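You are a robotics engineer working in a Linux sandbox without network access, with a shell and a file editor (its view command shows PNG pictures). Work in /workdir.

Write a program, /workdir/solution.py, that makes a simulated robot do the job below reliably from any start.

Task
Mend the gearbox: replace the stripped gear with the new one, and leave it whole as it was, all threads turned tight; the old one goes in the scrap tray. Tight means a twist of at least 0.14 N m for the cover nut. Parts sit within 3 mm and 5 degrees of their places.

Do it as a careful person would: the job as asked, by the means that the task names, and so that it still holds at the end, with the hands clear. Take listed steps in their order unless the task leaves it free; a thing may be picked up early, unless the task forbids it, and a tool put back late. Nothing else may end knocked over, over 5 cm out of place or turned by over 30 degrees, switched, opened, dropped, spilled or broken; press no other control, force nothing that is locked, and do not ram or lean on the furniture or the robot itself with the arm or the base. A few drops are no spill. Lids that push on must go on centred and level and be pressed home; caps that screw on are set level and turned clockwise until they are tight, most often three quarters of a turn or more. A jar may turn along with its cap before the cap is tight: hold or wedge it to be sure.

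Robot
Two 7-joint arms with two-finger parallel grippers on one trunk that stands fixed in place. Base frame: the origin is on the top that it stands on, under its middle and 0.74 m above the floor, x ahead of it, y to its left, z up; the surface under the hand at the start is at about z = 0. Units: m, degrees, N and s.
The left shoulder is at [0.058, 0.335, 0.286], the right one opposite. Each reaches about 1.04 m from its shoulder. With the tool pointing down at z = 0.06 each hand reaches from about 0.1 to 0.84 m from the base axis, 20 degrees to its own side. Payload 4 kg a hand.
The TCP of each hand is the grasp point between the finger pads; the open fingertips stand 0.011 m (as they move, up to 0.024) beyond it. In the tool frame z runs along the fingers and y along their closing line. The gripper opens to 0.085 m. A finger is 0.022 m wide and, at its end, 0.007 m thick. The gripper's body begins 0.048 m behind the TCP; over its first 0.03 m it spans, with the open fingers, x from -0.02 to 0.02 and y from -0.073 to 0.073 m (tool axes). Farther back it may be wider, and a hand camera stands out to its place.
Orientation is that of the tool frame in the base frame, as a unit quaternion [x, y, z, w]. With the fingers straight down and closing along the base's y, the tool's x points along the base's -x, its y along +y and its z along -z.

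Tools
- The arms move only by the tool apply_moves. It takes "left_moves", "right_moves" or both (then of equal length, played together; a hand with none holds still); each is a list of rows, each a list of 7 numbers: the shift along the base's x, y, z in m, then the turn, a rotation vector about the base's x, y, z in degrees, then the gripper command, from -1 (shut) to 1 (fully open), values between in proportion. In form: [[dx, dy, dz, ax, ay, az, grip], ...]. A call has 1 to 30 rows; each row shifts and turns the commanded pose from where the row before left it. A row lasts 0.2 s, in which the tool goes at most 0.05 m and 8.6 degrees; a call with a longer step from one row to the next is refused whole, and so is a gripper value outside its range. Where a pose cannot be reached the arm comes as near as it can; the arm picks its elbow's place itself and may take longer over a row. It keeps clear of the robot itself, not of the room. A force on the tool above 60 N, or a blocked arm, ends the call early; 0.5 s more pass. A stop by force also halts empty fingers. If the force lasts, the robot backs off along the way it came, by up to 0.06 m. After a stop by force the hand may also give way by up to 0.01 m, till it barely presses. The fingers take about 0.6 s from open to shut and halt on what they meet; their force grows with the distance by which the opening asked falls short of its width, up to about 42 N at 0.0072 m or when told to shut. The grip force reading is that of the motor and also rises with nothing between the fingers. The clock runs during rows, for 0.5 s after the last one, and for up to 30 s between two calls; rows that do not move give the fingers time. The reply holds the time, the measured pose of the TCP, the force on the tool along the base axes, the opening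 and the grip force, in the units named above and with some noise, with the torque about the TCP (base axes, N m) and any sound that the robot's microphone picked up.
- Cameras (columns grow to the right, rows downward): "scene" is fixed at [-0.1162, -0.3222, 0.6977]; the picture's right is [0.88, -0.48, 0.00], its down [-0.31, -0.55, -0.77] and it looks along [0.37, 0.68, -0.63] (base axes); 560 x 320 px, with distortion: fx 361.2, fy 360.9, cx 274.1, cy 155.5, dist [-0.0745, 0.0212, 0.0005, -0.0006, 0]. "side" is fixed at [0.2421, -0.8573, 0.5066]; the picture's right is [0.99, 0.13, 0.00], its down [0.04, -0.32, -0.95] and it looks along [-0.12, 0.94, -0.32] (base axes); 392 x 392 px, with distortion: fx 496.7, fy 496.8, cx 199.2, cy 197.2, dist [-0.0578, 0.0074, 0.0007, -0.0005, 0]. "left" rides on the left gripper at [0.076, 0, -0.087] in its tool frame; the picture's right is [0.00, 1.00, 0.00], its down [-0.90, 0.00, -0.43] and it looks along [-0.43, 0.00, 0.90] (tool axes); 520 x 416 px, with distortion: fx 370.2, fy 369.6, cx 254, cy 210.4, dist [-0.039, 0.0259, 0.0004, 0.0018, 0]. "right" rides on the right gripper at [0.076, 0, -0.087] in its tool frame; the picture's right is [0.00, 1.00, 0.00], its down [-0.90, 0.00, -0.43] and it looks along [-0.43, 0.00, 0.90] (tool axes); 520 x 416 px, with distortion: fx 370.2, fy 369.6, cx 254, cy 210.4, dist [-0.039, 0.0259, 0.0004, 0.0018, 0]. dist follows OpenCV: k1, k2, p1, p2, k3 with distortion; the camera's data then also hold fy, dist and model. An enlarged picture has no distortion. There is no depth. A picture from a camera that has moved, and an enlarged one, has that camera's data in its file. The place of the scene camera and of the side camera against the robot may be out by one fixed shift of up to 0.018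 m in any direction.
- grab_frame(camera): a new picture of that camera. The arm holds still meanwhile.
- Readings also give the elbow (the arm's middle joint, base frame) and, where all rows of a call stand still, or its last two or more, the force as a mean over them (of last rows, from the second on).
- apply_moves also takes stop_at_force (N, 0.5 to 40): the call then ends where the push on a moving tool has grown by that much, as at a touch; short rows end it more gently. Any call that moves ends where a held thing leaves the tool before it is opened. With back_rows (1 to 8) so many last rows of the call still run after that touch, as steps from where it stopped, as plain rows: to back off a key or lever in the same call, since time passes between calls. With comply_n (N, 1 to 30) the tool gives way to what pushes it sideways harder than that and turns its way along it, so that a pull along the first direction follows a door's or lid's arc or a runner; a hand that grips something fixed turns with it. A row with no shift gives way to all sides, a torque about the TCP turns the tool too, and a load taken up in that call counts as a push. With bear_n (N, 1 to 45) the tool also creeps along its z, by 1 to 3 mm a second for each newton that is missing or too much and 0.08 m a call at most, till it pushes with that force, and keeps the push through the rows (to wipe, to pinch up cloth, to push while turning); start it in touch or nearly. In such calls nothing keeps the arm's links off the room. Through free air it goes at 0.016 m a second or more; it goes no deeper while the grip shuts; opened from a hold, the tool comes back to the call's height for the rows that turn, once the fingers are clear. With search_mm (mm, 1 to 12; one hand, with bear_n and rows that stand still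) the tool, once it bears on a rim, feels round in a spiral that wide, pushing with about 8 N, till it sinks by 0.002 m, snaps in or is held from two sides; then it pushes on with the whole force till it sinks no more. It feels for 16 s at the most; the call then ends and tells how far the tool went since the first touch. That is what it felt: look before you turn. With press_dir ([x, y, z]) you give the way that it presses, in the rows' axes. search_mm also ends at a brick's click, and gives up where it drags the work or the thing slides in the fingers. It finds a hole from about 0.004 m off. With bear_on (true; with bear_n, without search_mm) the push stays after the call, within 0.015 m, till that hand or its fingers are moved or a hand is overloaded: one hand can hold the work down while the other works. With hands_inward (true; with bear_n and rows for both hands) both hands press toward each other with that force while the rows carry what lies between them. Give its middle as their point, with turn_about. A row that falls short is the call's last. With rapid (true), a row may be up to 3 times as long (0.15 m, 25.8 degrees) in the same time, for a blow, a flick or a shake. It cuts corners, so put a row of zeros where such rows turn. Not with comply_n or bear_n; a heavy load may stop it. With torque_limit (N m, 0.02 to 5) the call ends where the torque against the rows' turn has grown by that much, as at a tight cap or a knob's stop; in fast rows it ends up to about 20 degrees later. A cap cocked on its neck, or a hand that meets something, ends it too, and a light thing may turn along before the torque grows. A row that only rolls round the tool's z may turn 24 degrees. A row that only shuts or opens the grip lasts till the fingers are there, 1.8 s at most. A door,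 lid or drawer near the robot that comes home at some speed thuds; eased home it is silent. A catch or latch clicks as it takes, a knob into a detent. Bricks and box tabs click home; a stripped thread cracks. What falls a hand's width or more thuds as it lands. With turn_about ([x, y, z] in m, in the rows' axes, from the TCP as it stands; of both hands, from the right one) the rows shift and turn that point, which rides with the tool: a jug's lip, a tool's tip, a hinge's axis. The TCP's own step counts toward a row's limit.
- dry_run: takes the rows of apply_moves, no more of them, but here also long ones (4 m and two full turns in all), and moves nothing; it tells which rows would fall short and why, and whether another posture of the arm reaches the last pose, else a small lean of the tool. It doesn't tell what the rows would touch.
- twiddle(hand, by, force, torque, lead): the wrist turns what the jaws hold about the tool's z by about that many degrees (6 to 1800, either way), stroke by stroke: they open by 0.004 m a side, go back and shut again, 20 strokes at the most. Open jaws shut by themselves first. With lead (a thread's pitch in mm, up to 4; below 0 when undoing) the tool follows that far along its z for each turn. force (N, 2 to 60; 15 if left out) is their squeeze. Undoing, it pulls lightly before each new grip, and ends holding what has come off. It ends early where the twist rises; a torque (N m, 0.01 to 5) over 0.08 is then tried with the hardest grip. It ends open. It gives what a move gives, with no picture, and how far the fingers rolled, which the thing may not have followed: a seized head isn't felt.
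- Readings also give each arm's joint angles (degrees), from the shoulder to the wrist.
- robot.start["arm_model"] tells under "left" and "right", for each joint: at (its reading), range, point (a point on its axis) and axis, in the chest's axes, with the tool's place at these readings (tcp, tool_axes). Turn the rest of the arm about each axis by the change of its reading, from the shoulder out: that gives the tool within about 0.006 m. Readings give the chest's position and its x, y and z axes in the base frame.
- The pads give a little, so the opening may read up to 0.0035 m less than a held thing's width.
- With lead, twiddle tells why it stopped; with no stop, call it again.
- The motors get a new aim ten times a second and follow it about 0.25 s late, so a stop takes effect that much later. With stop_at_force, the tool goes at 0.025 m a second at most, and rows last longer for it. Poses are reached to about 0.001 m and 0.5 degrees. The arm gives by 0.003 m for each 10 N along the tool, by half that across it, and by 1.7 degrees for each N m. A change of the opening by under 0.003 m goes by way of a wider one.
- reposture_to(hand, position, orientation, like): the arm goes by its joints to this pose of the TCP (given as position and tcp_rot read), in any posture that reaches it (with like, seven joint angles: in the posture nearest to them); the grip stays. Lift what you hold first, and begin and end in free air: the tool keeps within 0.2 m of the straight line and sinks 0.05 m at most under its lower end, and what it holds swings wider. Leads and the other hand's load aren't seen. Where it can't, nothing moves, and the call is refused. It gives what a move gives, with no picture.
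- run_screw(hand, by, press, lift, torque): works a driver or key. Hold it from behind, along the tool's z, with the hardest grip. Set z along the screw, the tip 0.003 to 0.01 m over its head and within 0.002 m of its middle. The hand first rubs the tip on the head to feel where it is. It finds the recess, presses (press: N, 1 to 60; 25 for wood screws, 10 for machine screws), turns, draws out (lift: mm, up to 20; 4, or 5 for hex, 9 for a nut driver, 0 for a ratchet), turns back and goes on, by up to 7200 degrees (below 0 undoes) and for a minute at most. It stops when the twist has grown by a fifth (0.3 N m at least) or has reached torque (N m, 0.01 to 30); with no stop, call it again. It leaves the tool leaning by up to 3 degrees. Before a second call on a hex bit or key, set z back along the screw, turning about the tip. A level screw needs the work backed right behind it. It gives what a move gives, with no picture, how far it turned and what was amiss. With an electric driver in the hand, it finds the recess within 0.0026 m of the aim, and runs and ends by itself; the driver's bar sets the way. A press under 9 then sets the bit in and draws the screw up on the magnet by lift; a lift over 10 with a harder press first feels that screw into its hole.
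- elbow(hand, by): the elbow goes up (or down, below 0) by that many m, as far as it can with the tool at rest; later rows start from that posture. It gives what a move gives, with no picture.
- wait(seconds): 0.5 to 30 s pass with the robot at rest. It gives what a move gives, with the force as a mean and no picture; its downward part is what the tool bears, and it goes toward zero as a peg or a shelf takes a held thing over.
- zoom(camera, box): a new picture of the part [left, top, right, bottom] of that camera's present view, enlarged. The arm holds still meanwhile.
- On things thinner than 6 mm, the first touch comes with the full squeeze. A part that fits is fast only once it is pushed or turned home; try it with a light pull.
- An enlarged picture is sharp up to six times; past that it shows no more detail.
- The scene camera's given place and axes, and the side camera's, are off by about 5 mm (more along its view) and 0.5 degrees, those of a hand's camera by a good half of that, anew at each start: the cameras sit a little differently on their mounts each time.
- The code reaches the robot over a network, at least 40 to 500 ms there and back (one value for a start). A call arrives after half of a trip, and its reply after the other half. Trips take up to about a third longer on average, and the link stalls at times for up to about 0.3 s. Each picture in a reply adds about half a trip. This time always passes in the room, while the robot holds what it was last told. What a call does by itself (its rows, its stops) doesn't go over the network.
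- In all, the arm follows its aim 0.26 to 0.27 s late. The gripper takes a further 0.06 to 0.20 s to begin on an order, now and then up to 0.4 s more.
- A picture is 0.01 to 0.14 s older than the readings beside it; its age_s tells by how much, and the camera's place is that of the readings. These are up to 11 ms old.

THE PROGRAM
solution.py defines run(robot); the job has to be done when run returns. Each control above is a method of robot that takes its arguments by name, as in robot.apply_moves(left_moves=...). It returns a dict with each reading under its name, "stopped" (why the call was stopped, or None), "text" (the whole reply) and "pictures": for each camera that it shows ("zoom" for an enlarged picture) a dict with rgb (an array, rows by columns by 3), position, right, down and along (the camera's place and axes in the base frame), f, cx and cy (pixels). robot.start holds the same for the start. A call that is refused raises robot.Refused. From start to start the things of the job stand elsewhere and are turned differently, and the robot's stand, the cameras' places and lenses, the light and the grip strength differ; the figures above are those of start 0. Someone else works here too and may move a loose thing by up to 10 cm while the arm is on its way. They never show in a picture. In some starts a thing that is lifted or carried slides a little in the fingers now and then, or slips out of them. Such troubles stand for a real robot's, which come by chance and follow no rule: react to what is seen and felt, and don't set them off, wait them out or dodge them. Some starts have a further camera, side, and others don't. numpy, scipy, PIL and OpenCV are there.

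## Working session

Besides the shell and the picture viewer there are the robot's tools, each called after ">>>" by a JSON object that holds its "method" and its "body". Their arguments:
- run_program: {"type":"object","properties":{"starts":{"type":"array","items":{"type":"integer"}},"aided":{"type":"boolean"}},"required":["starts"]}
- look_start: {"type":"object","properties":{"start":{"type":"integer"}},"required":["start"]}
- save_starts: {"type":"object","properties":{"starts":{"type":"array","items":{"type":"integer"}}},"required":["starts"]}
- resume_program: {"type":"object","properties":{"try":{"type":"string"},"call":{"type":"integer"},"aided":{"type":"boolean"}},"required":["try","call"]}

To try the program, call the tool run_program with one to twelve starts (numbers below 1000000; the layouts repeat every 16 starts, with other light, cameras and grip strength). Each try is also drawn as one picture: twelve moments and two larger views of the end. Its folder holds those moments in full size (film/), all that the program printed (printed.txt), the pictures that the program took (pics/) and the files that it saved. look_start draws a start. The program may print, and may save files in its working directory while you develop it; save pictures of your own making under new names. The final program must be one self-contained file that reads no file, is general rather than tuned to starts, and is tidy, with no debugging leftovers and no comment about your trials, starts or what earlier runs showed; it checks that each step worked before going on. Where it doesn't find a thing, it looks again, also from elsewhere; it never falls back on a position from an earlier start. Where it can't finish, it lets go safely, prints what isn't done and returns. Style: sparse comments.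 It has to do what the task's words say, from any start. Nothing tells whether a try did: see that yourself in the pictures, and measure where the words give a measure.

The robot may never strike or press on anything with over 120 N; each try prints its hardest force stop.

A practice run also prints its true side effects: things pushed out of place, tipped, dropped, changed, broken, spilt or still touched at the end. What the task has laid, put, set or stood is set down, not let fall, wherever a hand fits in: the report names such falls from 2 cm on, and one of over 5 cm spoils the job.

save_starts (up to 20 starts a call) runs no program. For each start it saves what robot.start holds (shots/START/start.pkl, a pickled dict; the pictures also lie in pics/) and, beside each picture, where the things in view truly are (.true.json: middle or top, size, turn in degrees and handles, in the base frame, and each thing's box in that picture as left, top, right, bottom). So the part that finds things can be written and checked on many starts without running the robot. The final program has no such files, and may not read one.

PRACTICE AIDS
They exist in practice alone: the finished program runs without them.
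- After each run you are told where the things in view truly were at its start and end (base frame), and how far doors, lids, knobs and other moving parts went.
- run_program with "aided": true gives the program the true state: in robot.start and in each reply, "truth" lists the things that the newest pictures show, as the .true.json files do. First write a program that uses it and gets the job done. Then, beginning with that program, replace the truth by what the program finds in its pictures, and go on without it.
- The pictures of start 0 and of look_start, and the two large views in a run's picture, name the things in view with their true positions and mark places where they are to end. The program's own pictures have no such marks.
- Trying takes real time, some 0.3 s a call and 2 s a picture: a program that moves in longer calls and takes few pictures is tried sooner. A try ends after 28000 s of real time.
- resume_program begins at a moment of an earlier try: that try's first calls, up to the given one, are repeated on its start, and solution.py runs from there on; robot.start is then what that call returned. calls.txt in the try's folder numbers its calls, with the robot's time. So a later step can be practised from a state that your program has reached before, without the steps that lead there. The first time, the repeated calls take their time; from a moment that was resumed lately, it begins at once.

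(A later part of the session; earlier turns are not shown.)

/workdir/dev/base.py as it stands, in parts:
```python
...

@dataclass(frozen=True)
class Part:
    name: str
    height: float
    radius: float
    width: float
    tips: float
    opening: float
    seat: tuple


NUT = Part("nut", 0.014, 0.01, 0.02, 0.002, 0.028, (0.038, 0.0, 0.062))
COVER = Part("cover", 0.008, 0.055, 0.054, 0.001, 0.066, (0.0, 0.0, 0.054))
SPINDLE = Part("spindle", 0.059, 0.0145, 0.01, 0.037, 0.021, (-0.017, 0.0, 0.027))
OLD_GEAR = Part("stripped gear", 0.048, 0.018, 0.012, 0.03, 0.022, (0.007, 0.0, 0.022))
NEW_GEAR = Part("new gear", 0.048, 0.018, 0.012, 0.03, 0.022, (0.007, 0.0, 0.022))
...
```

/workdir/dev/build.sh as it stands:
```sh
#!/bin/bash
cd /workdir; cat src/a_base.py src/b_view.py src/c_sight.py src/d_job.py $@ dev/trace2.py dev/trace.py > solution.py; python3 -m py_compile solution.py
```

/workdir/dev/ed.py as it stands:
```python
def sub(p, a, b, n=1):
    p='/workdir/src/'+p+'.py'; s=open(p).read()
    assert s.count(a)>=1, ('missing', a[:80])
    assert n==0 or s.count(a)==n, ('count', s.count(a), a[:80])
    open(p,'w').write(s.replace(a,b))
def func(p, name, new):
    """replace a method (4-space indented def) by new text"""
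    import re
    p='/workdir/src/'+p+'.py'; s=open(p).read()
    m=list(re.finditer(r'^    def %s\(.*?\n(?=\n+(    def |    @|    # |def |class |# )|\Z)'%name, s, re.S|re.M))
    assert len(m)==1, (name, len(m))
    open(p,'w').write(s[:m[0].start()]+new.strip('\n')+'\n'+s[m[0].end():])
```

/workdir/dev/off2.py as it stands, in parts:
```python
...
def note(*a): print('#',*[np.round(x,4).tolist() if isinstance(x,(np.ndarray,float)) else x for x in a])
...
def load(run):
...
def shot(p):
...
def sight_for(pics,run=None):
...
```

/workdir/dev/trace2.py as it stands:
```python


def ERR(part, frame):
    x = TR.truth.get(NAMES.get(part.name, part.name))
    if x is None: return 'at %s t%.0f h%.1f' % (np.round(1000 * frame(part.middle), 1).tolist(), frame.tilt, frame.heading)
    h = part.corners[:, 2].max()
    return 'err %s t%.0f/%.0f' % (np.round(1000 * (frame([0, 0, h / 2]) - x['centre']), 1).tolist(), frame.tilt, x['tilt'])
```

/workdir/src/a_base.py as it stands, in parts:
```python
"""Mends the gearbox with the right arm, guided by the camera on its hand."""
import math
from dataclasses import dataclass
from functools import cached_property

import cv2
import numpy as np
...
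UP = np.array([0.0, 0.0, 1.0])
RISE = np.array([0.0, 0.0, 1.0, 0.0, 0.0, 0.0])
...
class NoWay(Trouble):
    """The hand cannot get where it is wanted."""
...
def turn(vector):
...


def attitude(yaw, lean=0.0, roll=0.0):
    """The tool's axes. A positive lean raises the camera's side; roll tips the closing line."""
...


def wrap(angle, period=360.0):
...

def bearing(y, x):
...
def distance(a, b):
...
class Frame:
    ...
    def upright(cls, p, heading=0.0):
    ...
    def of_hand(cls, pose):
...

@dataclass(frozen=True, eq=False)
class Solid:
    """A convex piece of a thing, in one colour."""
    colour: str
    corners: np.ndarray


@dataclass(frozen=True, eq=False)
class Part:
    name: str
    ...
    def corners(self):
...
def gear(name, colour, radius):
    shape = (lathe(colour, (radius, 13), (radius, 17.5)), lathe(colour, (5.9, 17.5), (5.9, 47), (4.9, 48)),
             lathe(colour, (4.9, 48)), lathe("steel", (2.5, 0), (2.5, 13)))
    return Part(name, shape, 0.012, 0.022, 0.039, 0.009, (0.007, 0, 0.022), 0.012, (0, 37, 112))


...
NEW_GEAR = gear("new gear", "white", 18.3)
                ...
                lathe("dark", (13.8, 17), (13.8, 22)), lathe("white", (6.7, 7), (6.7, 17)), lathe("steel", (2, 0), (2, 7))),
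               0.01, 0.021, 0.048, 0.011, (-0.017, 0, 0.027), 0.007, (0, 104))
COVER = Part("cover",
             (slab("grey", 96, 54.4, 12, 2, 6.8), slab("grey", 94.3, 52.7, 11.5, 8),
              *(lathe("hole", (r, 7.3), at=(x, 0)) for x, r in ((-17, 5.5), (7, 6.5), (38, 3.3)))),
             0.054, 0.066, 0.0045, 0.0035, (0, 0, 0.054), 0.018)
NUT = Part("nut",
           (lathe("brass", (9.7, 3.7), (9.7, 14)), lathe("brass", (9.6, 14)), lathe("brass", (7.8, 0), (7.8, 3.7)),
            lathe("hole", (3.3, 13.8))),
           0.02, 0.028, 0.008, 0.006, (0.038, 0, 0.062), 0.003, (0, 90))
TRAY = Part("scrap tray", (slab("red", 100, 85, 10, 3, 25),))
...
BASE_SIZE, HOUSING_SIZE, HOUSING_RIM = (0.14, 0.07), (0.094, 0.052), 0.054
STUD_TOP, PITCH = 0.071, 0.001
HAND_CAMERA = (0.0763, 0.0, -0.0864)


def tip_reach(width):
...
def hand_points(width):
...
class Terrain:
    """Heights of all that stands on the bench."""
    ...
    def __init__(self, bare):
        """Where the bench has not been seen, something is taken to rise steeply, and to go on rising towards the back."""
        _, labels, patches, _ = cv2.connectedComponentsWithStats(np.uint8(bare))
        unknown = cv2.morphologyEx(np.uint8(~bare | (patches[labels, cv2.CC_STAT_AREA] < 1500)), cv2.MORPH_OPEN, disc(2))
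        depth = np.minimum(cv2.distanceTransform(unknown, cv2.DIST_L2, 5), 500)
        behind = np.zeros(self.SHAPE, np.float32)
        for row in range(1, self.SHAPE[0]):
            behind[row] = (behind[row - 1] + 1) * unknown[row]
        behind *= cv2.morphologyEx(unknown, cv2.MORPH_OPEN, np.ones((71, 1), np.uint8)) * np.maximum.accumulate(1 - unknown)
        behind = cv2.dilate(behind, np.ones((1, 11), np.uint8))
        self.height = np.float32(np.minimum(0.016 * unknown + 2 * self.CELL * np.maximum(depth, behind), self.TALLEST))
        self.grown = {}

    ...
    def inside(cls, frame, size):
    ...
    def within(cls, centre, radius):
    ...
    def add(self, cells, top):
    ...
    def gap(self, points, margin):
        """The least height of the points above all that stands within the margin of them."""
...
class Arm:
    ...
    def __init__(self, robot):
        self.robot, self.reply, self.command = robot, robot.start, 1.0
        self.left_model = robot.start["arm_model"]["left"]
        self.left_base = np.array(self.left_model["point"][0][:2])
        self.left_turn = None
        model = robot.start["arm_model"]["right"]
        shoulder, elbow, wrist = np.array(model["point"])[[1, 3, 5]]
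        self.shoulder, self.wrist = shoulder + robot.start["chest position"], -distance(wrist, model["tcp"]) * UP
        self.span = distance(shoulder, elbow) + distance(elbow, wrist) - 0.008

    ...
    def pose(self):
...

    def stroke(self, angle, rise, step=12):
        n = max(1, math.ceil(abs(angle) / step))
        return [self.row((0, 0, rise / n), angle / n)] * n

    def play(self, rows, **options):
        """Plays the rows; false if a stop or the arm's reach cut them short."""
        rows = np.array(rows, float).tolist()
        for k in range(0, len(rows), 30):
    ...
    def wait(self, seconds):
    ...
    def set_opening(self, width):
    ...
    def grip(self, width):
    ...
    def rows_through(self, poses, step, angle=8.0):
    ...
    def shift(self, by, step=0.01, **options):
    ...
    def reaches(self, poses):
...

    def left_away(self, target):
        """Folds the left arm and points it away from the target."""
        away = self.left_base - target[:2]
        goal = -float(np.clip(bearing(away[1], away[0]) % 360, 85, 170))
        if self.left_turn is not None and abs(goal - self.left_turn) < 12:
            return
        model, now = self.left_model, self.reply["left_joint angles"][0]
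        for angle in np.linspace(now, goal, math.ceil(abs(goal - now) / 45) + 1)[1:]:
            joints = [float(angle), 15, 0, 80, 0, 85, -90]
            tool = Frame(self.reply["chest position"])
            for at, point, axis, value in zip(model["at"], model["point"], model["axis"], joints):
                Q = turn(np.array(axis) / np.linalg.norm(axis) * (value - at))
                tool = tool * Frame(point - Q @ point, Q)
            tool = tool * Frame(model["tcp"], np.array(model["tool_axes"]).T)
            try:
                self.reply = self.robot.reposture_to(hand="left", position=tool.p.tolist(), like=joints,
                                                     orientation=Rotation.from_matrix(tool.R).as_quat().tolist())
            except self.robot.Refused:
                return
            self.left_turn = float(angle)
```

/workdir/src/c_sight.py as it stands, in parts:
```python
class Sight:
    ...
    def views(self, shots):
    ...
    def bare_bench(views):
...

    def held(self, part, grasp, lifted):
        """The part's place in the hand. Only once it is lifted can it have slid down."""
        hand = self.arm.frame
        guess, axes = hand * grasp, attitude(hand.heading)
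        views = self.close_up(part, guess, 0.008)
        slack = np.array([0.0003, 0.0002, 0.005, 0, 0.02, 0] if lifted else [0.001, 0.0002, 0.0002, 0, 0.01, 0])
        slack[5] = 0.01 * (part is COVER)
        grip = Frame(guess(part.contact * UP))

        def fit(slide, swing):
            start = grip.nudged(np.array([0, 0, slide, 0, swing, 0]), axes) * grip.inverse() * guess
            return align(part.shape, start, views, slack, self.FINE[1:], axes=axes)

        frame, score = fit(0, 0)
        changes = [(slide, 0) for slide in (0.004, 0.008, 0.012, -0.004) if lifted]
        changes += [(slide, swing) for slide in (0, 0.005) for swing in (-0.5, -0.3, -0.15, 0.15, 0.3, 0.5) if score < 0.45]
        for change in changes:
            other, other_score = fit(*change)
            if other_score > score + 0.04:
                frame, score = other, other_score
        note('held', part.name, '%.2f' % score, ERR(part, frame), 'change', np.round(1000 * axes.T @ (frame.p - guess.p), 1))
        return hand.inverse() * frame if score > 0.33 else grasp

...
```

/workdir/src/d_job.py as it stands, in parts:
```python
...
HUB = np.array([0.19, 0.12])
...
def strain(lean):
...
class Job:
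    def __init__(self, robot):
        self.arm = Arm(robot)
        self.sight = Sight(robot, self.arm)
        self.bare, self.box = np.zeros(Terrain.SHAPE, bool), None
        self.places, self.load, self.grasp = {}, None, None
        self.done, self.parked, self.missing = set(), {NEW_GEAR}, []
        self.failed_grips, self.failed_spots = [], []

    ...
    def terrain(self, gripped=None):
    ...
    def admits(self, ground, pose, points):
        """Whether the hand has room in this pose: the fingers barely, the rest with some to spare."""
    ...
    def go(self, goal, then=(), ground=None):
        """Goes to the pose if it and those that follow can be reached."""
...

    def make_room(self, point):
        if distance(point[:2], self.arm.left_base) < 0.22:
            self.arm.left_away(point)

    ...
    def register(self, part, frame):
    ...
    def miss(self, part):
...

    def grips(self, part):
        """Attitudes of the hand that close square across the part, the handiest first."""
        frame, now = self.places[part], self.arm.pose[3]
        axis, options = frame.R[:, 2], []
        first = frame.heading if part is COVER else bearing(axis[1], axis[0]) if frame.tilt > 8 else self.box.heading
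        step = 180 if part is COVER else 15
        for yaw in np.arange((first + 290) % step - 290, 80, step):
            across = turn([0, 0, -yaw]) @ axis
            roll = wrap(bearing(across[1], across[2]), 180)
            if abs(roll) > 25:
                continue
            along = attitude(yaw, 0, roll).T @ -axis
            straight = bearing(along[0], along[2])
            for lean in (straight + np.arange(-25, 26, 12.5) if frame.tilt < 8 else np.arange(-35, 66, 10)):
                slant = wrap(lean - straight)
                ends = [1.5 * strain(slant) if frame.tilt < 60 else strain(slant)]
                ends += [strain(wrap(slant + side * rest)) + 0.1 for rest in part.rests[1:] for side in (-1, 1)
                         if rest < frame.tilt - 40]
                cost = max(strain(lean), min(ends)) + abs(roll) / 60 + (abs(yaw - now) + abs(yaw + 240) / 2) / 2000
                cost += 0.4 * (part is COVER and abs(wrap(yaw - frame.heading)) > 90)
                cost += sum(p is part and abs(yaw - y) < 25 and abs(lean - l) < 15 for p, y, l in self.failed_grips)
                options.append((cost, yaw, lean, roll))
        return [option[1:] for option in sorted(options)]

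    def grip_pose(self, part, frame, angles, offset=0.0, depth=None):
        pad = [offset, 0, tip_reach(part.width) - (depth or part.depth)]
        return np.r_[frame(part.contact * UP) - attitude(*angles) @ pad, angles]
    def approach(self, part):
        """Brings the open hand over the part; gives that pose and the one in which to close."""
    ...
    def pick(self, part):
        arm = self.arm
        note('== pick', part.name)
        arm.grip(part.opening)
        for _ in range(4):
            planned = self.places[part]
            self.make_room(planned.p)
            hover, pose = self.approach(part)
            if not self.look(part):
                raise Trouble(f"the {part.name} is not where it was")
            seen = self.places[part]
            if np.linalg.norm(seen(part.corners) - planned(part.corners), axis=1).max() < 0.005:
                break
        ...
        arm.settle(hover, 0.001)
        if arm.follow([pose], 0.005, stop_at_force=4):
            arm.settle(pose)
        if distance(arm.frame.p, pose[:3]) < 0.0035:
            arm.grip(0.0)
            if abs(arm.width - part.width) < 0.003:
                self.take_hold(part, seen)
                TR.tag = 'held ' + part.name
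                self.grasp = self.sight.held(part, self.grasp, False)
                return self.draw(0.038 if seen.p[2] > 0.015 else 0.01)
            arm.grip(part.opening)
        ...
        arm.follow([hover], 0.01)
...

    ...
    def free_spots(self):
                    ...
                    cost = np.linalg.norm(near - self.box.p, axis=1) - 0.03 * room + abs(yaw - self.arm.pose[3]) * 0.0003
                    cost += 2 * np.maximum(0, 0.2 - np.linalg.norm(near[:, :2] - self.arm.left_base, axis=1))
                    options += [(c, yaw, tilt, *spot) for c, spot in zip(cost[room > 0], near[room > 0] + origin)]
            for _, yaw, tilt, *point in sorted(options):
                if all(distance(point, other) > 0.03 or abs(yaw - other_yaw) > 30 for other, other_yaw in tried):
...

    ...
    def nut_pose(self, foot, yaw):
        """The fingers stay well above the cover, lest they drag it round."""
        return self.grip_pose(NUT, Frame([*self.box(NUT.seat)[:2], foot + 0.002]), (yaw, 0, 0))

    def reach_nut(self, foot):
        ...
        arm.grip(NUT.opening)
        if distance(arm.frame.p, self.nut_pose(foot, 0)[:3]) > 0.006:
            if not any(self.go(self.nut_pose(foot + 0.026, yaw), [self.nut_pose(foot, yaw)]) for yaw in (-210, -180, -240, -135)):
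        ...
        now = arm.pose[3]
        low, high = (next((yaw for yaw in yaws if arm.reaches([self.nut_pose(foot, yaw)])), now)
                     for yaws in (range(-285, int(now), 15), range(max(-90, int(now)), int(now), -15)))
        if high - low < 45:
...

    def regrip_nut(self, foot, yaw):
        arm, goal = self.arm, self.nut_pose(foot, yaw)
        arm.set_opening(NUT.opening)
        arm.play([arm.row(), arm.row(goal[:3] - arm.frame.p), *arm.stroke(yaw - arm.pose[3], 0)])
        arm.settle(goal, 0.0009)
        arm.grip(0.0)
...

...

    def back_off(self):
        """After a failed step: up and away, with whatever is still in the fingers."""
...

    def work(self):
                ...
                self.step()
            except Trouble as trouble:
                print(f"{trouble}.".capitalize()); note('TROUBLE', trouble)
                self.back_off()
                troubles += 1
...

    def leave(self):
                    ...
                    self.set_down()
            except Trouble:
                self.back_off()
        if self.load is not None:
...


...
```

View /workdir/tmp/a.png

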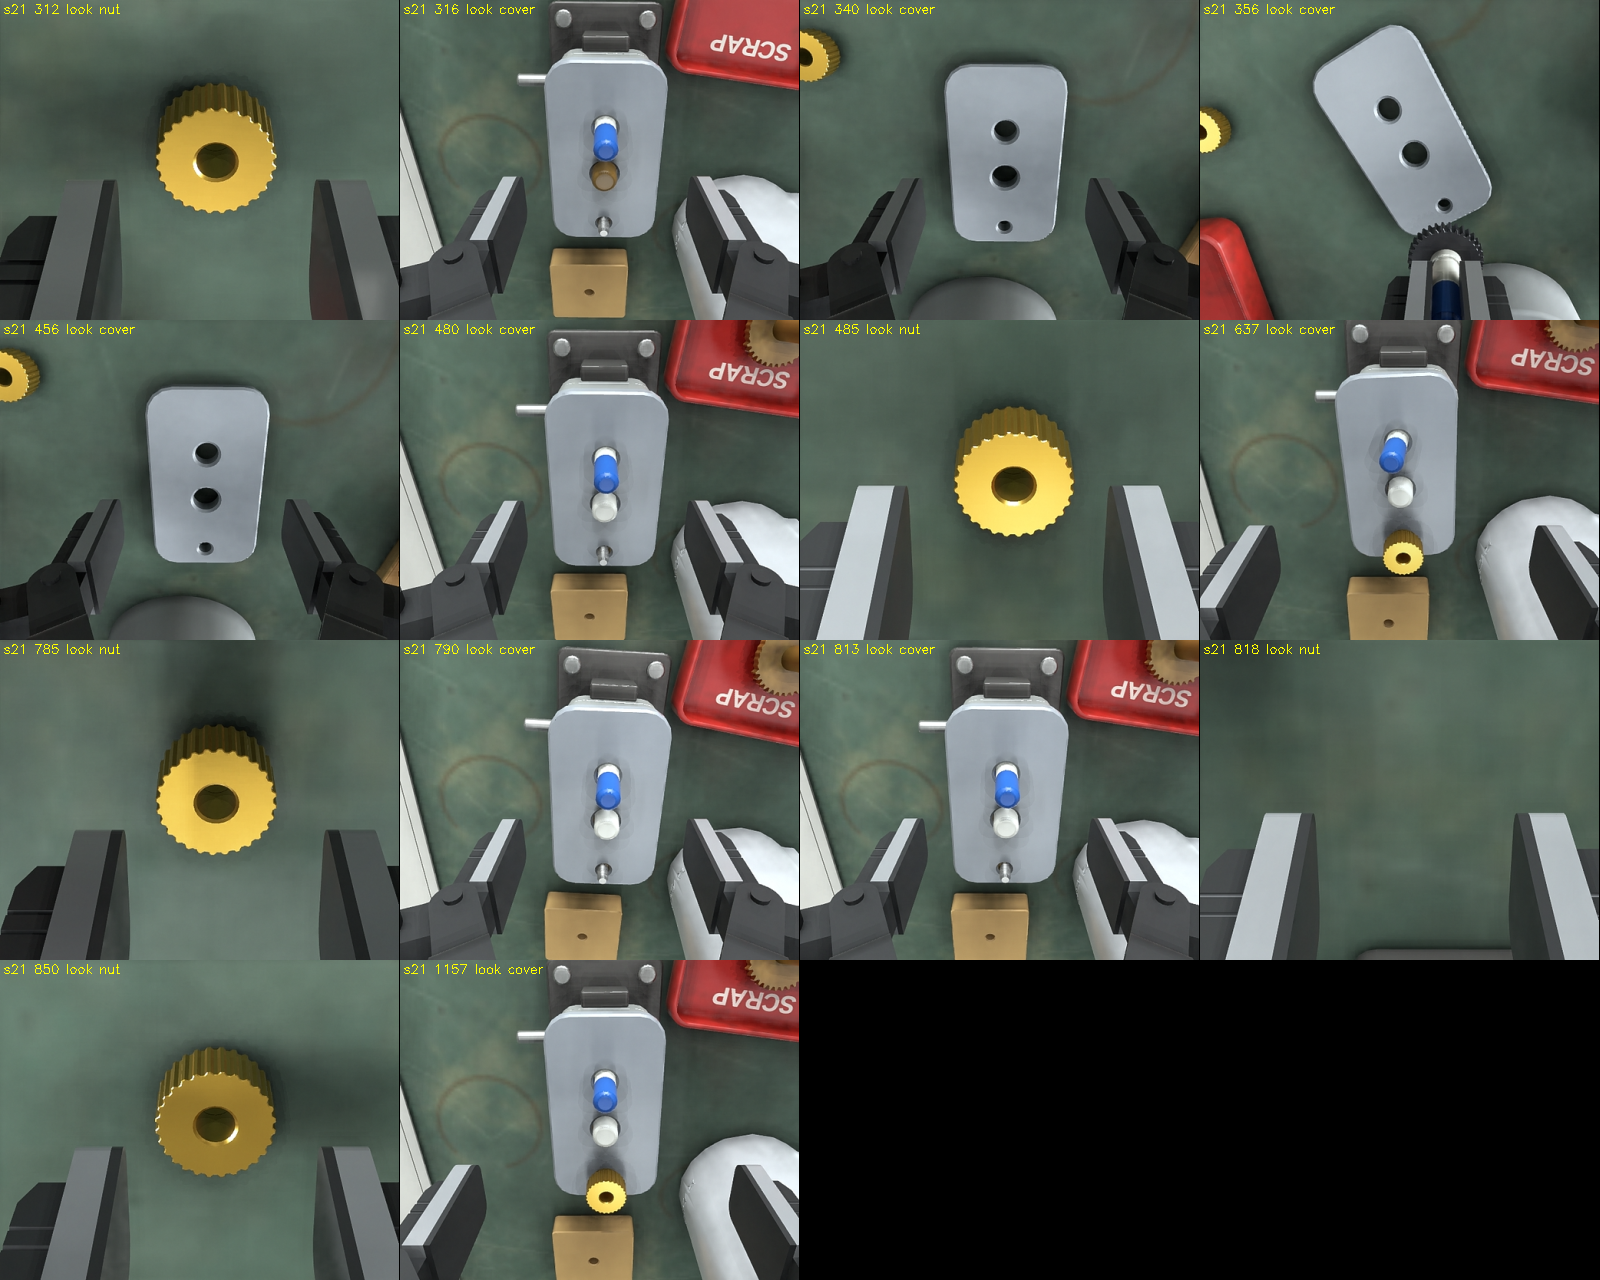

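```bash
cd /workdir; python3 - <<'E'
exec(open('/workdir/dev/ed.py').read())
sub('a_base','''        behind = np.zeros(self.SHAPE, np.float32)
        for row in range(1, self.SHAPE[0]):
            behind[row] = (behind[row - 1] + 1) * unknown[row]
        behind *= cv2.morphologyEx(unknown, cv2.MORPH_OPEN, np.ones((71, 1), np.uint8)) * np.maximum.accumulate(1 - unknown)
        behind = cv2.dilate(behind, np.ones((1, 11), np.uint8))
''','''        back = self.SHAPE[0] - 40
        behind = np.arange(self.SHAPE[0])[:, None] - back + np.argmin(unknown[back::-1], 0)
        behind = cv2.dilate(np.float32(behind * unknown), np.ones((1, 11), np.uint8))
''')
func('a_base','left_away','''
    def left_turns(self, target):
        """The steps in which the left arm turns till it points away from the target."""
        away, hand = self.left_base - target[:2], self.reply["left_position"][:2] - self.left_base
        now, goal = bearing(hand[1], hand[0]), np.clip(bearing(away[1], away[0]) % 360, 85, 170)
        change = wrap(goal - now)
        return goal - np.linspace(change, 0, math.ceil(abs(change) / 45) + 1)[1:] if abs(change) > 12 else []

    def left_away(self, target):
        model = self.left_model
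        for angle in self.left_turns(target):
            joints = [-float(angle), 15, 0, 80, 0, 85, -90]
            tool = Frame(self.reply["chest position"])
            for at, point, axis, value in zip(model["at"], model["point"], model["axis"], joints):
                Q = turn(np.array(axis) / np.linalg.norm(axis) * (value - at))
                tool = tool * Frame(point - Q @ point, Q)
            tool = tool * Frame(model["tcp"], np.array(model["tool_axes"]).T)
            try:
                self.reply = self.robot.reposture_to(hand="left", position=tool.p.tolist(), like=joints,
                                                     orientation=Rotation.from_matrix(tool.R).as_quat().tolist())
            except self.robot.Refused:
                return
''')
sub('a_base','''        self.left_turn = None
''','')
func('a_base','stroke','''
    def stroke(self, angle, rise, step=12):
        """Rows that turn the hand about the nut between its pads."""
        shares = np.linspace(0, 1, max(1, math.ceil(abs(angle) / step)) + 1)
        path = [turn([0, 0, angle * share]) @ self.frame.R[:, 0] * NUT_OFFSET + rise * share * UP for share in shares]
        return [self.row(shift, angle * shares[1]) for shift in np.diff(path, axis=0)]
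''')
sub('a_base','''STUD_TOP, PITCH = 0.071, 0.001
''','''STUD_TOP, PITCH = 0.071, 0.001
NUT_OFFSET = 0.002  # from the middle of the pads; it keeps the wrist off the left arm's column
''')
func('d_job','make_room','''
    def retreat(self):
        return any(self.go(np.r_[HUB, height, self.arm.pose[3], 0, 0]) for height in (0.14, 0.19))

    def make_room(self, point):
        arm = self.arm
        if distance(point[:2], arm.left_base) < 0.22 and len(arm.left_turns(point)):
            if distance(arm.frame.p[:2], arm.left_base) < 0.18:
                self.retreat()
            arm.left_away(point)
''')
sub('d_job','''        return self.grip_pose(NUT, Frame([*self.box(NUT.seat)[:2], foot + 0.002]), (yaw, 0, 0))''',
'''        return self.grip_pose(NUT, Frame([*self.box(NUT.seat)[:2], foot + 0.002]), (yaw, 0, 0), -NUT_OFFSET)''')
sub('d_job','self.nut_pose(foot, 0)[:3]) > 0.006','self.nut_pose(foot, arm.pose[3])[:3]) > 0.006')
sub('d_job','''        low, high = (next((yaw for yaw in yaws if arm.reaches([self.nut_pose(foot, yaw)])), now)
''','''        low, high = (next((yaw for yaw in yaws if arm.reaches([self.nut_pose(foot, at) for at in np.linspace(now, yaw, 6)])), now)
''')
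sub('d_job','''        arm, goal = self.arm, self.nut_pose(foot, yaw)
        arm.set_opening(NUT.opening)
        arm.play([arm.row(), arm.row(goal[:3] - arm.frame.p), *arm.stroke(yaw - arm.pose[3], 0)])
''','''        """The open fingers turn back above the gear's stem, which stands close by."""
        arm, goal, above = self.arm, self.nut_pose(foot, yaw), self.nut_pose(foot + 0.007, self.arm.pose[3])
        arm.set_opening(NUT.opening)
        arm.play([arm.row(), arm.row(above[:3] - arm.frame.p), *arm.stroke(yaw - arm.pose[3], 0), arm.row(-0.007 * UP)])
''')
sub('d_job','''                    cost += 2 * np.maximum(0, 0.2 - np.linalg.norm(near[:, :2] - self.arm.left_base, axis=1))
''','''                    cost += 2 * np.maximum(0, 0.2 - np.linalg.norm(near[:, :2] - self.arm.left_base, axis=1))
                    cost += 4 * np.maximum(0, 0.06 - near[:, 0])
''')
func('d_job','grips','''
    def grips(self, part):
        """Attitudes of the hand that close square across the part, the handiest first."""
        frame, now = self.places[part], self.arm.pose[3]
        axis, options = frame.R[:, 2], []
        first = frame.heading if part is COVER else bearing(axis[1], axis[0]) if frame.tilt > 8 else self.box.heading
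        square = np.cross(axis, turn([0, 0, first])[:, 0] if frame.tilt < 45 else -UP)
        square = frame.R[:, 1] if part is COVER else square / np.linalg.norm(square)
        for angle in np.arange(0, 360, 180 if part is COVER else 15 if frame.tilt < 60 else 7.5):
            closing = turn(axis * angle) @ square
            yaw, roll = (bearing(-closing[0], closing[1]) + 290) % 360 - 290, -math.degrees(math.asin(closing[2]))
            if abs(roll) > 31:
                continue
            along = attitude(yaw, 0, roll).T @ -axis
            straight = bearing(along[0], along[2])
            for lean in (straight + np.arange(-25, 26, 12.5) if frame.tilt < 8 else np.arange(-35, 66, 10)):
                slant = wrap(lean - straight)
                ends = [1.5 * strain(slant) if frame.tilt < 60 else strain(slant)]
                ends += [strain(wrap(slant + side * rest)) + 0.1 for rest in part.rests[1:] for side in (-1, 1)
                         if rest < frame.tilt - 40]
                cost = max(strain(lean), min(ends)) + abs(roll) / 60 + (abs(yaw - now) + abs(yaw + 240) / 2) / 2000
                cost += 0.4 * (part is COVER and abs(wrap(yaw - frame.heading)) > 90)
                cost += sum(p is part and abs(yaw - y) < 25 and abs(lean - l) < 15 for p, y, l in self.failed_grips)
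                options.append((cost, yaw, lean, roll))
        return [option[1:] for option in sorted(options)]
''')
E
cat > dev/t11.py <<'E'
exec(open('/workdir/dev/off2.py').read())
import os
def job_for(run):
    pics=load(run); s=sight_for(pics,run); n=int(run.split('start')[1])%16
    class R: start=pickle.load(open('/workdir/shots/%d/start.pkl'%n,'rb'))
    job=Job(R); job.sight=s
    first=[]
    for p in pics:
        if p['tag']!='tour': break
        first.append(p)
    tr=dict(pics[len(first)+2]['truth'])
    job.bare=s.bare_bench(s.views([shot(p) for p in first]))
    c=tr['cover']; job.box=Frame.upright([c['centre'][0],c['centre'][1],0],90)
    job.bare|=Terrain.inside(job.box,np.add(BASE_SIZE,0.008))
    t=tr['tray']; job.register(TRAY,Frame.upright([*t['centre'][:2],0],t['yaw']))
    g=tr['new gear']; job.register(NEW_GEAR,Frame([*g['centre'][:2],0]))
    job.arm.reply=dict(R.start); job.arm.reply['right_tcp_rot']=Rotation.from_matrix(attitude(-240)).as_quat(); job.arm.reply['right_joint angles']=[0]*6+[-140]
    job.arm.reply['right_position']=[0.19,0.12,0.14]
    return job,tr
def rest_frame(part,xy,tilt,az):
    R=turn([0,0,az])@turn([0,tilt,0]); a=R@part.shape[0].corners.mean(0)
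    return Frame([xy[0]-a[0],xy[1]-a[1],-(part.corners@R[2]).min()],R)
if __name__=='__main__':
    rng=np.random.default_rng(1); res={37:[],112:[]}
    for run in sorted(glob.glob('/workdir/runs/032_start*')):
        job,tr=job_for(run); home=job.places.pop(NEW_GEAR).p; 
        job.bare|=Terrain.within(home,0.03)
        if home[1]>0.36: job.bare|=(Terrain.XY[...,1]>tr['gearbox leaflet']['centre'][1]+0.215)&(Terrain.XY[...,1]<0.6)&(Terrain.XY[...,0]>0.12)
        job.go=lambda *a,**k: True
        for tilt in res:
            k=0
            while k<8:
                a=rng.uniform(0,2*np.pi); xy=home[:2]+rng.uniform(0.03,0.1)*np.array([np.cos(a),np.sin(a)])
                f=rest_frame(NEW_GEAR,xy,tilt,rng.uniform(0,360)); job.places.pop(NEW_GEAR,None)
                if job.terrain().gap(f(NEW_GEAR.corners)*[1,1,0],0.002)<0: continue
                k+=1; job.places[NEW_GEAR]=f
                try: pose=job.approach(NEW_GEAR)[1]; res[tilt].append(1)
                except NoWay: res[tilt].append(0); print(run[-2:],tilt,np.round(xy,3),round(bearing(f.R[1,2],f.R[0,2])),end=' | ')
    print(); print({k:np.mean(v) for k,v in res.items()})
E
time python3 dev/t11.py
```

```text
16 37 [0.34 0.4 ] -165 | 16 112 [0.255 0.46 ] -11 | 16 112 [0.327 0.435] 165 | 16 112 [0.331 0.448] -53 | 16 112 [0.314 0.489] -114 | 16 112 [0.272 0.377] -71 | 17 112 [0.227 0.248] 155 | 17 112 [0.226 0.286] 135 | 17 112 [0.261 0.376] 83 | 18 112 [0.257 0.156] 33 | 18 112 [0.229 0.254] -159 | 18 112 [0.272 0.199] 76 | 19 112 [0.233 0.361] -168 | 19 112 [0.217 0.226] -70 | 20 112 [0.049 0.091] 31 | 21 112 [0.134 0.1  ] 84 | 22 112 [0.223 0.417] -171 | 22 112 [0.295 0.464] -81 | 22 112 [0.251 0.44 ] -15 | 22 112 [0.216 0.427] -101 | 22 112 [0.165 0.427] -59 | 23 112 [0.009 0.12 ] -49 | 23 112 [0.073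 0.06 ] -62 | 23 112 [0.102 0.05 ] 123 | 23 112 [0.014 0.081] -151 | 24 112 [0.265 0.373] 96 | 24 112 [0.253 0.353] 45 | 24 112 [0.221 0.395] -124 | 24 112 [0.263 0.215] 104 | 25 112 [0.107 0.095] -12 | 26 112 [0.063 0.256] 12 | 26 112 [0.026 0.238] 109 | 26 112 [0.103 0.259] 155 | 26 112 [0.097 0.244] -109 | 27 112 [ 0.098 -0.02 ] 75 | 27 112 [0.122 0.033] 49 | 27 112 [0.025 0.085] 136 | 
{37: np.float64(0.9895833333333334), 112: np.float64(0.625)}
real	2m5.805s
user	2m4.514s
sys	0m1.576s
```

```bash
cd /workdir; grep -n "\.width\|\.opening\|\.contact\|\.depth" src/c_sight.py src/d_job.py | grep -v "^[^:]*:[0-9]*: *note" | cut -c1-150
```

```text
src/c_sight.py:16:        hiding = [hand(piece) for piece in (*finger_pieces(self.arm.width), *load)]
src/c_sight.py:97:        grip = Frame(guess(part.contact * UP))
src/d_job.py:44:                    if part is not gripped or np.ptp(solid.corners[:, 1]) > part.width + 0.002:
src/d_job.py:55:        points = hand_points(self.arm.width)
src/d_job.py:304:        pad = [offset, 0, tip_reach(part.width) - (depth or part.depth)]
src/d_job.py:305:        return np.r_[frame(part.contact * UP) - attitude(*angles) @ pad, angles]
src/d_job.py:310:        opened = hand_points(part.opening)
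src/d_job.py:311:        fingers, tries = np.vstack([opened, hand_points(part.width)]), 0
src/d_job.py:314:            pads = ((0, part.depth), (0, 0.005), (corner / 2, 0.005), (corner, 0.0045)) if frame.tilt > 20 else ((0, part.depth),)
src/d_job.py:336:        self.load, self.grasp = part, Frame(held(part.contact * UP) * [1, 0, 1] - part.contact * R[:, 2], R)
src/d_job.py:343:        arm.grip(part.opening)
src/d_job.py:363:            if abs(arm.width - part.width) < 0.003:
src/d_job.py:368:            arm.grip(part.opening)
src/d_job.py:380:        if self.load is not None and self.arm.width < self.load.width - 0.004:
src/d_job.py:393:        arm.grip(self.load.opening)
src/d_job.py:409:        return pose + RISE * max(0.0, 0.0008 - Frame.of_hand(pose)(hand_points(self.load.width))[:, 2].min())
src/d_job.py:441:                    points = np.vstack([hand(hand_points(part.opening + 0.01)), thing]) + 0.003 * UP
src/d_job.py:457:        fingers = np.vstack([hand_points(part.opening), hand_points(part.width)])
src/d_job.py:491:        arm.grip(part.opening)
src/d_job.py:560:        arm.grip(NUT.opening)
src/d_job.py:580:        arm.set_opening(NUT.opening)
src/d_job.py:584:        if abs(arm.width - NUT.width) > 0.003:
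src/d_job.py:585:            arm.grip(NUT.opening)
src/d_job.py:603:            if arm.pose[2] > gripped.p[2] + 0.004 or arm.width < NUT.width - 0.004:
src/d_job.py:655:        arm.grip(NUT.opening)
src/d_job.py:723:        if self.load is None and self.arm.width > 0.004:
src/d_job.py:724:            self.arm.grip(max(self.arm.width + 0.008, 0.0425 * (self.arm.command + 1)))
src/d_job.py:755:            self.arm.grip(self.load.opening)
```

```bash
cd /workdir; python3 - <<'E'
exec(open('/workdir/dev/ed.py').read())
sub('a_base','''@dataclass(frozen=True, eq=False)
class Part:
    name: str
    shape: tuple
    width: float = 0.0  # between the pads
    opening: float = 0.0
    contact: float = 0.0  # height at which it is held
    depth: float = 0.0  # of the fingertips beyond that
''','''@dataclass(frozen=True)
class Hold:
    """A way to grip a part."""
    width: float
    opening: float
    contact: float  # height on the part
    depth: float  # of the fingertips beyond that


@dataclass(frozen=True, eq=False)
class Part:
    name: str
    shape: tuple
    holds: tuple = ()
''')
sub('a_base','''    return Part(name, shape, 0.012, 0.022, 0.039, 0.009, (0.007, 0, 0.022), 0.012, (0, 37, 112))''',
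'''    holds = (Hold(0.012, 0.022, 0.039, 0.009), Hold(radius / 500, 0.045, 0.0153, 0.007))
    return Part(name, shape, holds, (0.007, 0, 0.022), 0.012, (0, 37, 112))''')
sub('a_base','''               0.01, 0.021, 0.048, 0.011, (-0.017''','''               (Hold(0.01, 0.021, 0.048, 0.011), Hold(0.0276, 0.036, 0.0195, 0.007)), (-0.017''')
sub('a_base','''             0.054, 0.066, 0.0045, 0.0035, (0''','''             (Hold(0.054, 0.066, 0.0045, 0.0035),), (0''')
sub('a_base','''           0.02, 0.028, 0.008, 0.006, (0.038''','''           (Hold(0.02, 0.028, 0.008, 0.006),), (0.038''')
sub('c_sight','def held(self, part, grasp, lifted):','def held(self, part, hold, grasp, lifted):')
sub('c_sight','guess(part.contact * UP)','guess(hold.contact * UP)')
sub('d_job','self.sight.held(part, self.grasp','self.sight.held(part, self.hold, self.grasp',0)
sub('d_job','self.places, self.load, self.grasp = {}, None, None','self.places, self.load, self.hold, self.grasp = {}, None, None, None')
sub('d_job','np.ptp(solid.corners[:, 1]) > part.width + 0.002','np.ptp(solid.corners[:, 1]) > self.hold.width + 0.002')
func('d_job','grip_pose','''
    def grip_pose(self, frame, angles, offset=0.0, depth=None):
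        pad = [offset, 0, tip_reach(self.hold.width) - (depth or self.hold.depth)]
        return np.r_[frame(self.hold.contact * UP) - attitude(*angles) @ pad, angles]
''')
func('d_job','approaches','') if False else None
func('d_job','approach','''
    def approaches(self, part, ground):
        """Poses over the part, each with the one in which to close, that leave the hand room."""
        frame, around, opened = self.places[part], self.terrain(part), hand_points(self.hold.opening)
        fingers = np.vstack([opened, hand_points(self.hold.width)])
        for angles in self.grips(part):
            corner = -0.0065 * np.sign(angles[1])
            pads = ((0, None), (0, 0.005), (corner / 2, 0.005), (corner, 0.0045))[:4 if frame.tilt > 20 else 1]
            poses = [self.grip_pose(frame, angles, *pad) for pad in pads]
            for pose in [pose for pose in poses if self.admits(around, pose, fingers)][:1]:
                hover = pose - np.r_[0.03 * attitude(*angles)[:, 2], 0, 0, 0]
                hover += RISE * np.clip(0.006 - ground.gap(Frame.of_hand(hover)(opened), 0.004), 0, 0.04)
                if all(self.admits(around, between, opened) for between in np.linspace(hover, pose, 8)):
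                    yield hover, pose

    def approach(self, part):
        ground = self.terrain()
        for self.hold in part.holds:
            for hover, pose in islice(self.approaches(part, ground), 30):
                self.arm.grip(self.hold.opening)
                if self.go(hover, [pose], ground):
                    return hover, pose
        self.miss(part)
        raise NoWay(f"the {part.name} is out of reach")
''')
sub('a_base','from functools import cached_property\n','from functools import cached_property\nfrom itertools import islice\n')
sub('d_job','''        self.load, self.grasp = part, Frame(held(part.contact * UP) * [1, 0, 1] - part.contact * R[:, 2], R)''',
'''        self.load, self.grasp = part, Frame(held(self.hold.contact * UP) * [1, 0, 1] - self.hold.contact * R[:, 2], R)''')
sub('d_job','''        note('== pick', part.name)
        arm.grip(part.opening)
''','''        note('== pick', part.name)
''')
sub('d_job','part.width','self.hold.width',0)
sub('d_job','part.opening','self.hold.opening',0)
sub('d_job','self.load.width','self.hold.width',0)
sub('d_job','self.load.opening','self.hold.opening',0)
sub('d_job','NUT.opening','self.hold.opening',0)
sub('d_job','NUT.width','self.hold.width',0)
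sub('d_job','self.grip_pose(NUT, Frame(','self.grip_pose(Frame(')
sub('d_job','''        arm = self.arm
        self.make_room(self.box(NUT.seat))
        arm.grip(self.hold.opening)
''','''        arm, self.hold = self.arm, NUT.holds[0]
        self.make_room(self.box(NUT.seat))
        arm.grip(self.hold.opening)
''')
E
sed -i 's/job.go=lambda \*a,\*\*k: True/job.go=lambda *a,**k: True; job.arm.grip=lambda w: None/' dev/t11.py; sed -i 's/res={37:\[\],112:\[\]}/res={112:[]}/; s/while k<8/while k<12/' dev/t11.py; time python3 dev/t11.py
```

```text
16 112 [0.311 0.403] 152 | 16 112 [0.344 0.433] -166 | 16 112 [0.34 0.4 ] -165 | 16 112 [0.327 0.435] 165 | 17 112 [0.222 0.236] 101 | 18 112 [0.271 0.281] -87 | 19 112 [0.227 0.374] -70 | 19 112 [0.232 0.354] -63 | 19 112 [0.256 0.386] 100 | 21 112 [0.27  0.107] 112 | 22 112 [0.186 0.395] -46 | 22 112 [0.183 0.417] 180 | 22 112 [0.265 0.326] 81 | 23 112 [0.075 0.038] -77 | 23 112 [0.124 0.071] -5 | 24 112 [0.226 0.372] -59 | 24 112 [0.171 0.281] -151 | 24 112 [0.22  0.213] 98 | 24 112 [0.262 0.259] -72 | 25 112 [0.1   0.189] 96 | 25 112 [0.128 0.095] 4 | 26 112 [0.103 0.228] -70 | 27 112 [0.122 0.097] -57 | 
{112: np.float64(0.8402777777777778)}
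real	2m30.227s
user	2m24.144s
sys	0m1.437s
```

```bash
cd /workdir; grep -h -B3 "TROUBLE the .* slipped" runs/03[12]_start*/log.txt | grep -v dry | sed -E 's/F\[[^]]*\] M\[[^]]*\]//; s/; the commanded.*//; s/hardest[^|]*\|//' | cut -c1-200; for s in 20 25; do grep "^# inspect cover\|^# guesses" runs/032_start$s/log.txt | cut -c1-200; done; for s in runs/032_start*; do echo -n "${s: -2} "; awk '/^# nut gap/{g=1} /^# twist/{printf "[%s %s] ", y, $3} {if (match($0,/nut\[[0-9, ]*\] y-?[0-9]+/)) {t=substr($0,RSTART,RLENGTH); sub(/.* y/,"",t); y=t}; if (match($0,/ g[0-9]+ /)) {f=substr($0,RSTART,RLENGTH); if (f!=" g0 ") F=f}} /^# == slip/{printf "%s stop %s ", F, y} END{print ""}' $s/log.txt; done
```

```text
# == set down nut
68 app13 t88.9 [162.6 261.9 135.4] y-153.6 l0.9  w0.0 g33  nut[160, 277, 70] y-98 t0 stopped in row 5 (right hand): the held thing left the tool
# TROUBLE the nut has slipped out
--
123 pic held cover
# held cover 0.70 err [-0.6, 0.5, -0.6] t1/1 change [-0.2, -0.1, 0.6]
124 app10 t232.6 [221.3 -40.0 55.3] y-210.1 l-0.5  w0.0 g16 stop=4 cover[221, -37, 4] y-35 t0 stops so far: 1 | stopped in row 5 (right hand): the held thing left the tool
# TROUBLE the cover has slipped out
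--
160 pic held cover
# held cover 0.71 err [-0.1, 0.6, -0.1] t0/0 change [0.1, -0.2, 0.1]
161 app3 t275.6 [220.8 -38.0 31.7] y-214.7 l0.0  w0.2 g11 stop=10 cover[221, -36, 4] y-34 t0 stops so far: 1
# TROUBLE the cover has slipped out
--
290 rep t430.1 [0.9 238.7 70.8] y-269.8 l0.1  w10.1 g44   stops so far: 1
292 app5 t432.9 [0.4 237.1 117.6] y-270.3 l-0.2  w0.0 g32  spind[1, 239, 31] y-94 t0  stops so far: 1 | stopped in row 5 (right hand): the held thing left the tool
# TROUBLE the spindle has slipped out
--
320 rep t421.9 [-1.9 159.4 30.5] y-90.2 l-0.4  w54.0 g25  
322 app14 t424.2 [5.1 160.2 111.8] y-90.3 l-0.1  w0.0 g21  cover[-2, 159, 4] y-91 t0 stopped in row 7 (right hand): the held thing left the tool
# TROUBLE the cover has slipped out
# guesses [('0.57 0.66', 'err [-0.2, -0.4, 1.6] t1/0'), ('0.56 0.66', 'err [-0.3, -0.4, 1.8] t1/0'), ('0.22 0.66', 'err [-2.4, -16.0, 41.3] t77/0'), ('0.20 0.65', 'err [1.7, -4.4, 52.1] t65/0')]
# inspect cover [('0.75', 'err [-0.3, -0.4, 0.7] t0/0'), ('0.72', 'err [-0.3, -0.3, 1.1] t0/0'), ('0.72', 'err [-0.3, -0.3, 1.1] t0/0')]
# guesses [('0.56 0.66', 'err [-0.3, -0.3, 1.6] t3/0'), ('0.56 0.66', 'err [-0.3, -0.3, 1.7] t3/0'), ('0.22 0.50', 'err [63.3, -128.8, 40.3] t82/0'), ('0.14 0.66', 'err [-10.3, 2.0, 41.3] t67/0')]
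# inspect cover [('0.73', 'err [-0.3, -0.3, 0.5] t0/0'), ('0.70', 'err [-0.3, -0.2, 0.9] t1/0'), ('0.70', 'err [-0.3, -0.2, 0.8] t1/0')]
# guesses [('0.60 0.67', 'err [0.2, -0.4, 1.9] t5/0'), ('0.22 0.65', 'err [12.3, -0.1, 58.2] t77/0'), ('0.17 0.49', 'err [63.3, -218.5, 43.7] t76/0'), ('0.10 0.49', 'err [52.2, -231.8, 24.4] t30/0')]
# inspect cover [('0.74', 'err [0.1, -0.2, 0.9] t0/0'), ('0.71', 'err [0.1, -0.2, 1.3] t1/0'), ('0.71', 'err [0.1, -0.2, 1.3] t1/0')]
16 
17  g28  stop 58 [45 0.08] [43 0.16] [41 0.11] [39 0.1] [38 0.19] 
18  g22  stop 48 [36 0.06] [34 0.13] [32 0.03] [30 0.12] [29 0.08] [28 0.11] 
19  g26  stop 59 [44 0.1] [40 0.1] [38 0.17] [37 0.15] [36 0.09] 
20  g21  stop 57 [47 0.09] [44 0.1] [41 0.04] [40 0.09] [39 0.13] [38 0.12] [38 0.08] 
21  g27  stop -88 [-99 0.1] [-101 0.08] [-102 -0.02] [-103 0.0] [-104 0.12]  g27  stop -171 [176 0.01] [174 0.02] [173 0.14] [171 0.13] [169 0.14] 
22  g22  stop 56 [45 0.12] [43 0.06] [40 0.05] [38 0.11] [36 0.06] [35 0.1] [34 0.1] 
23  g33  stop 45 [26 0.1] [24 -0.07] [23 -0.05] 
24  g44  stop 60 [44 -0.02] [41 -0.09] 
25  g24  stop -43 [-59 0.07] [-62 0.08] [-64 0.12] [-65 0.1] [-66 0.11] [-67 0.11] 
26  g38  stop 57 [39 -0.17] [39 -0.12] 
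27 
```

```bash
cd /workdir; python3 - <<'E'
exec(open('/workdir/dev/ed.py').read())
func('d_job','back_off','''
    def back_off(self, trouble):
        """After a failed step: up and away, with whatever is still in the fingers."""
        arm = self.arm
        if self.load is None and arm.width > 0.004:
            arm.grip(max(arm.width + 0.008, 0.0425 * (arm.command + 1)))
        if arm.pose[2] < 0.14:
            arm.shift(0.035 * UP, 0.005, stop_at_force=10)
        if isinstance(trouble, NoWay):
            if distance(arm.frame.p[:2], arm.left_base) < 0.18:
                arm.left_away(arm.frame.p)
            with suppress(Trouble):
                self.retreat()
''')
sub('d_job','''note('TROUBLE', trouble)
                self.back_off()''','''note('TROUBLE', trouble)
                self.back_off(trouble)''')
sub('d_job','''            except Trouble:
                self.back_off()''','''            except Trouble as trouble:
                self.back_off(trouble)''')
sub('a_base','import math\n','import math\nfrom contextlib import suppress\n')
E
cat > dev/x2.py <<'E'

_bring = Job.bring
DROPS = dict(p=0.3, most=3, parts=None)
def bring(self, ways, above):
    if not hasattr(self, 'rng'):
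        self.rng = np.random.default_rng(int(1e4 * sum(TR.start['right_position']) + 1e4 * TR.start['left_position'][1])); self.drops = 0
    part, here = self.load, self.arm.pose
    if self.drops >= DROPS['most'] or self.rng.random() > DROPS['p'] or (DROPS['parts'] and part.name not in DROPS['parts']):
        return _bring(self, ways, above)
    self.drops += 1
    go, share = self.go, self.rng.uniform(0.0, 1.15)
    follow = self.arm.follow
    def cut(poses, step=0.03, **k):
        rows = self.arm.rows_through(poses, step)
        self.arm.follow = follow
        self.arm.play(rows[:max(1, int(share * len(rows)))])
        self.arm.grip(self.hold.width + 0.006); self.arm.wait(0.5); self.arm.grip(0.0)
        note('DROP', part.name, 'share %.2f' % share, self.arm.pose); print('drop', part.name)
        return False
    self.arm.follow = cut
    try: return _bring(self, ways, above)
    finally: self.arm.follow = follow
Job.bring = bring
E
dev/build.sh dev/x2.py
```

```text
(no output)
```

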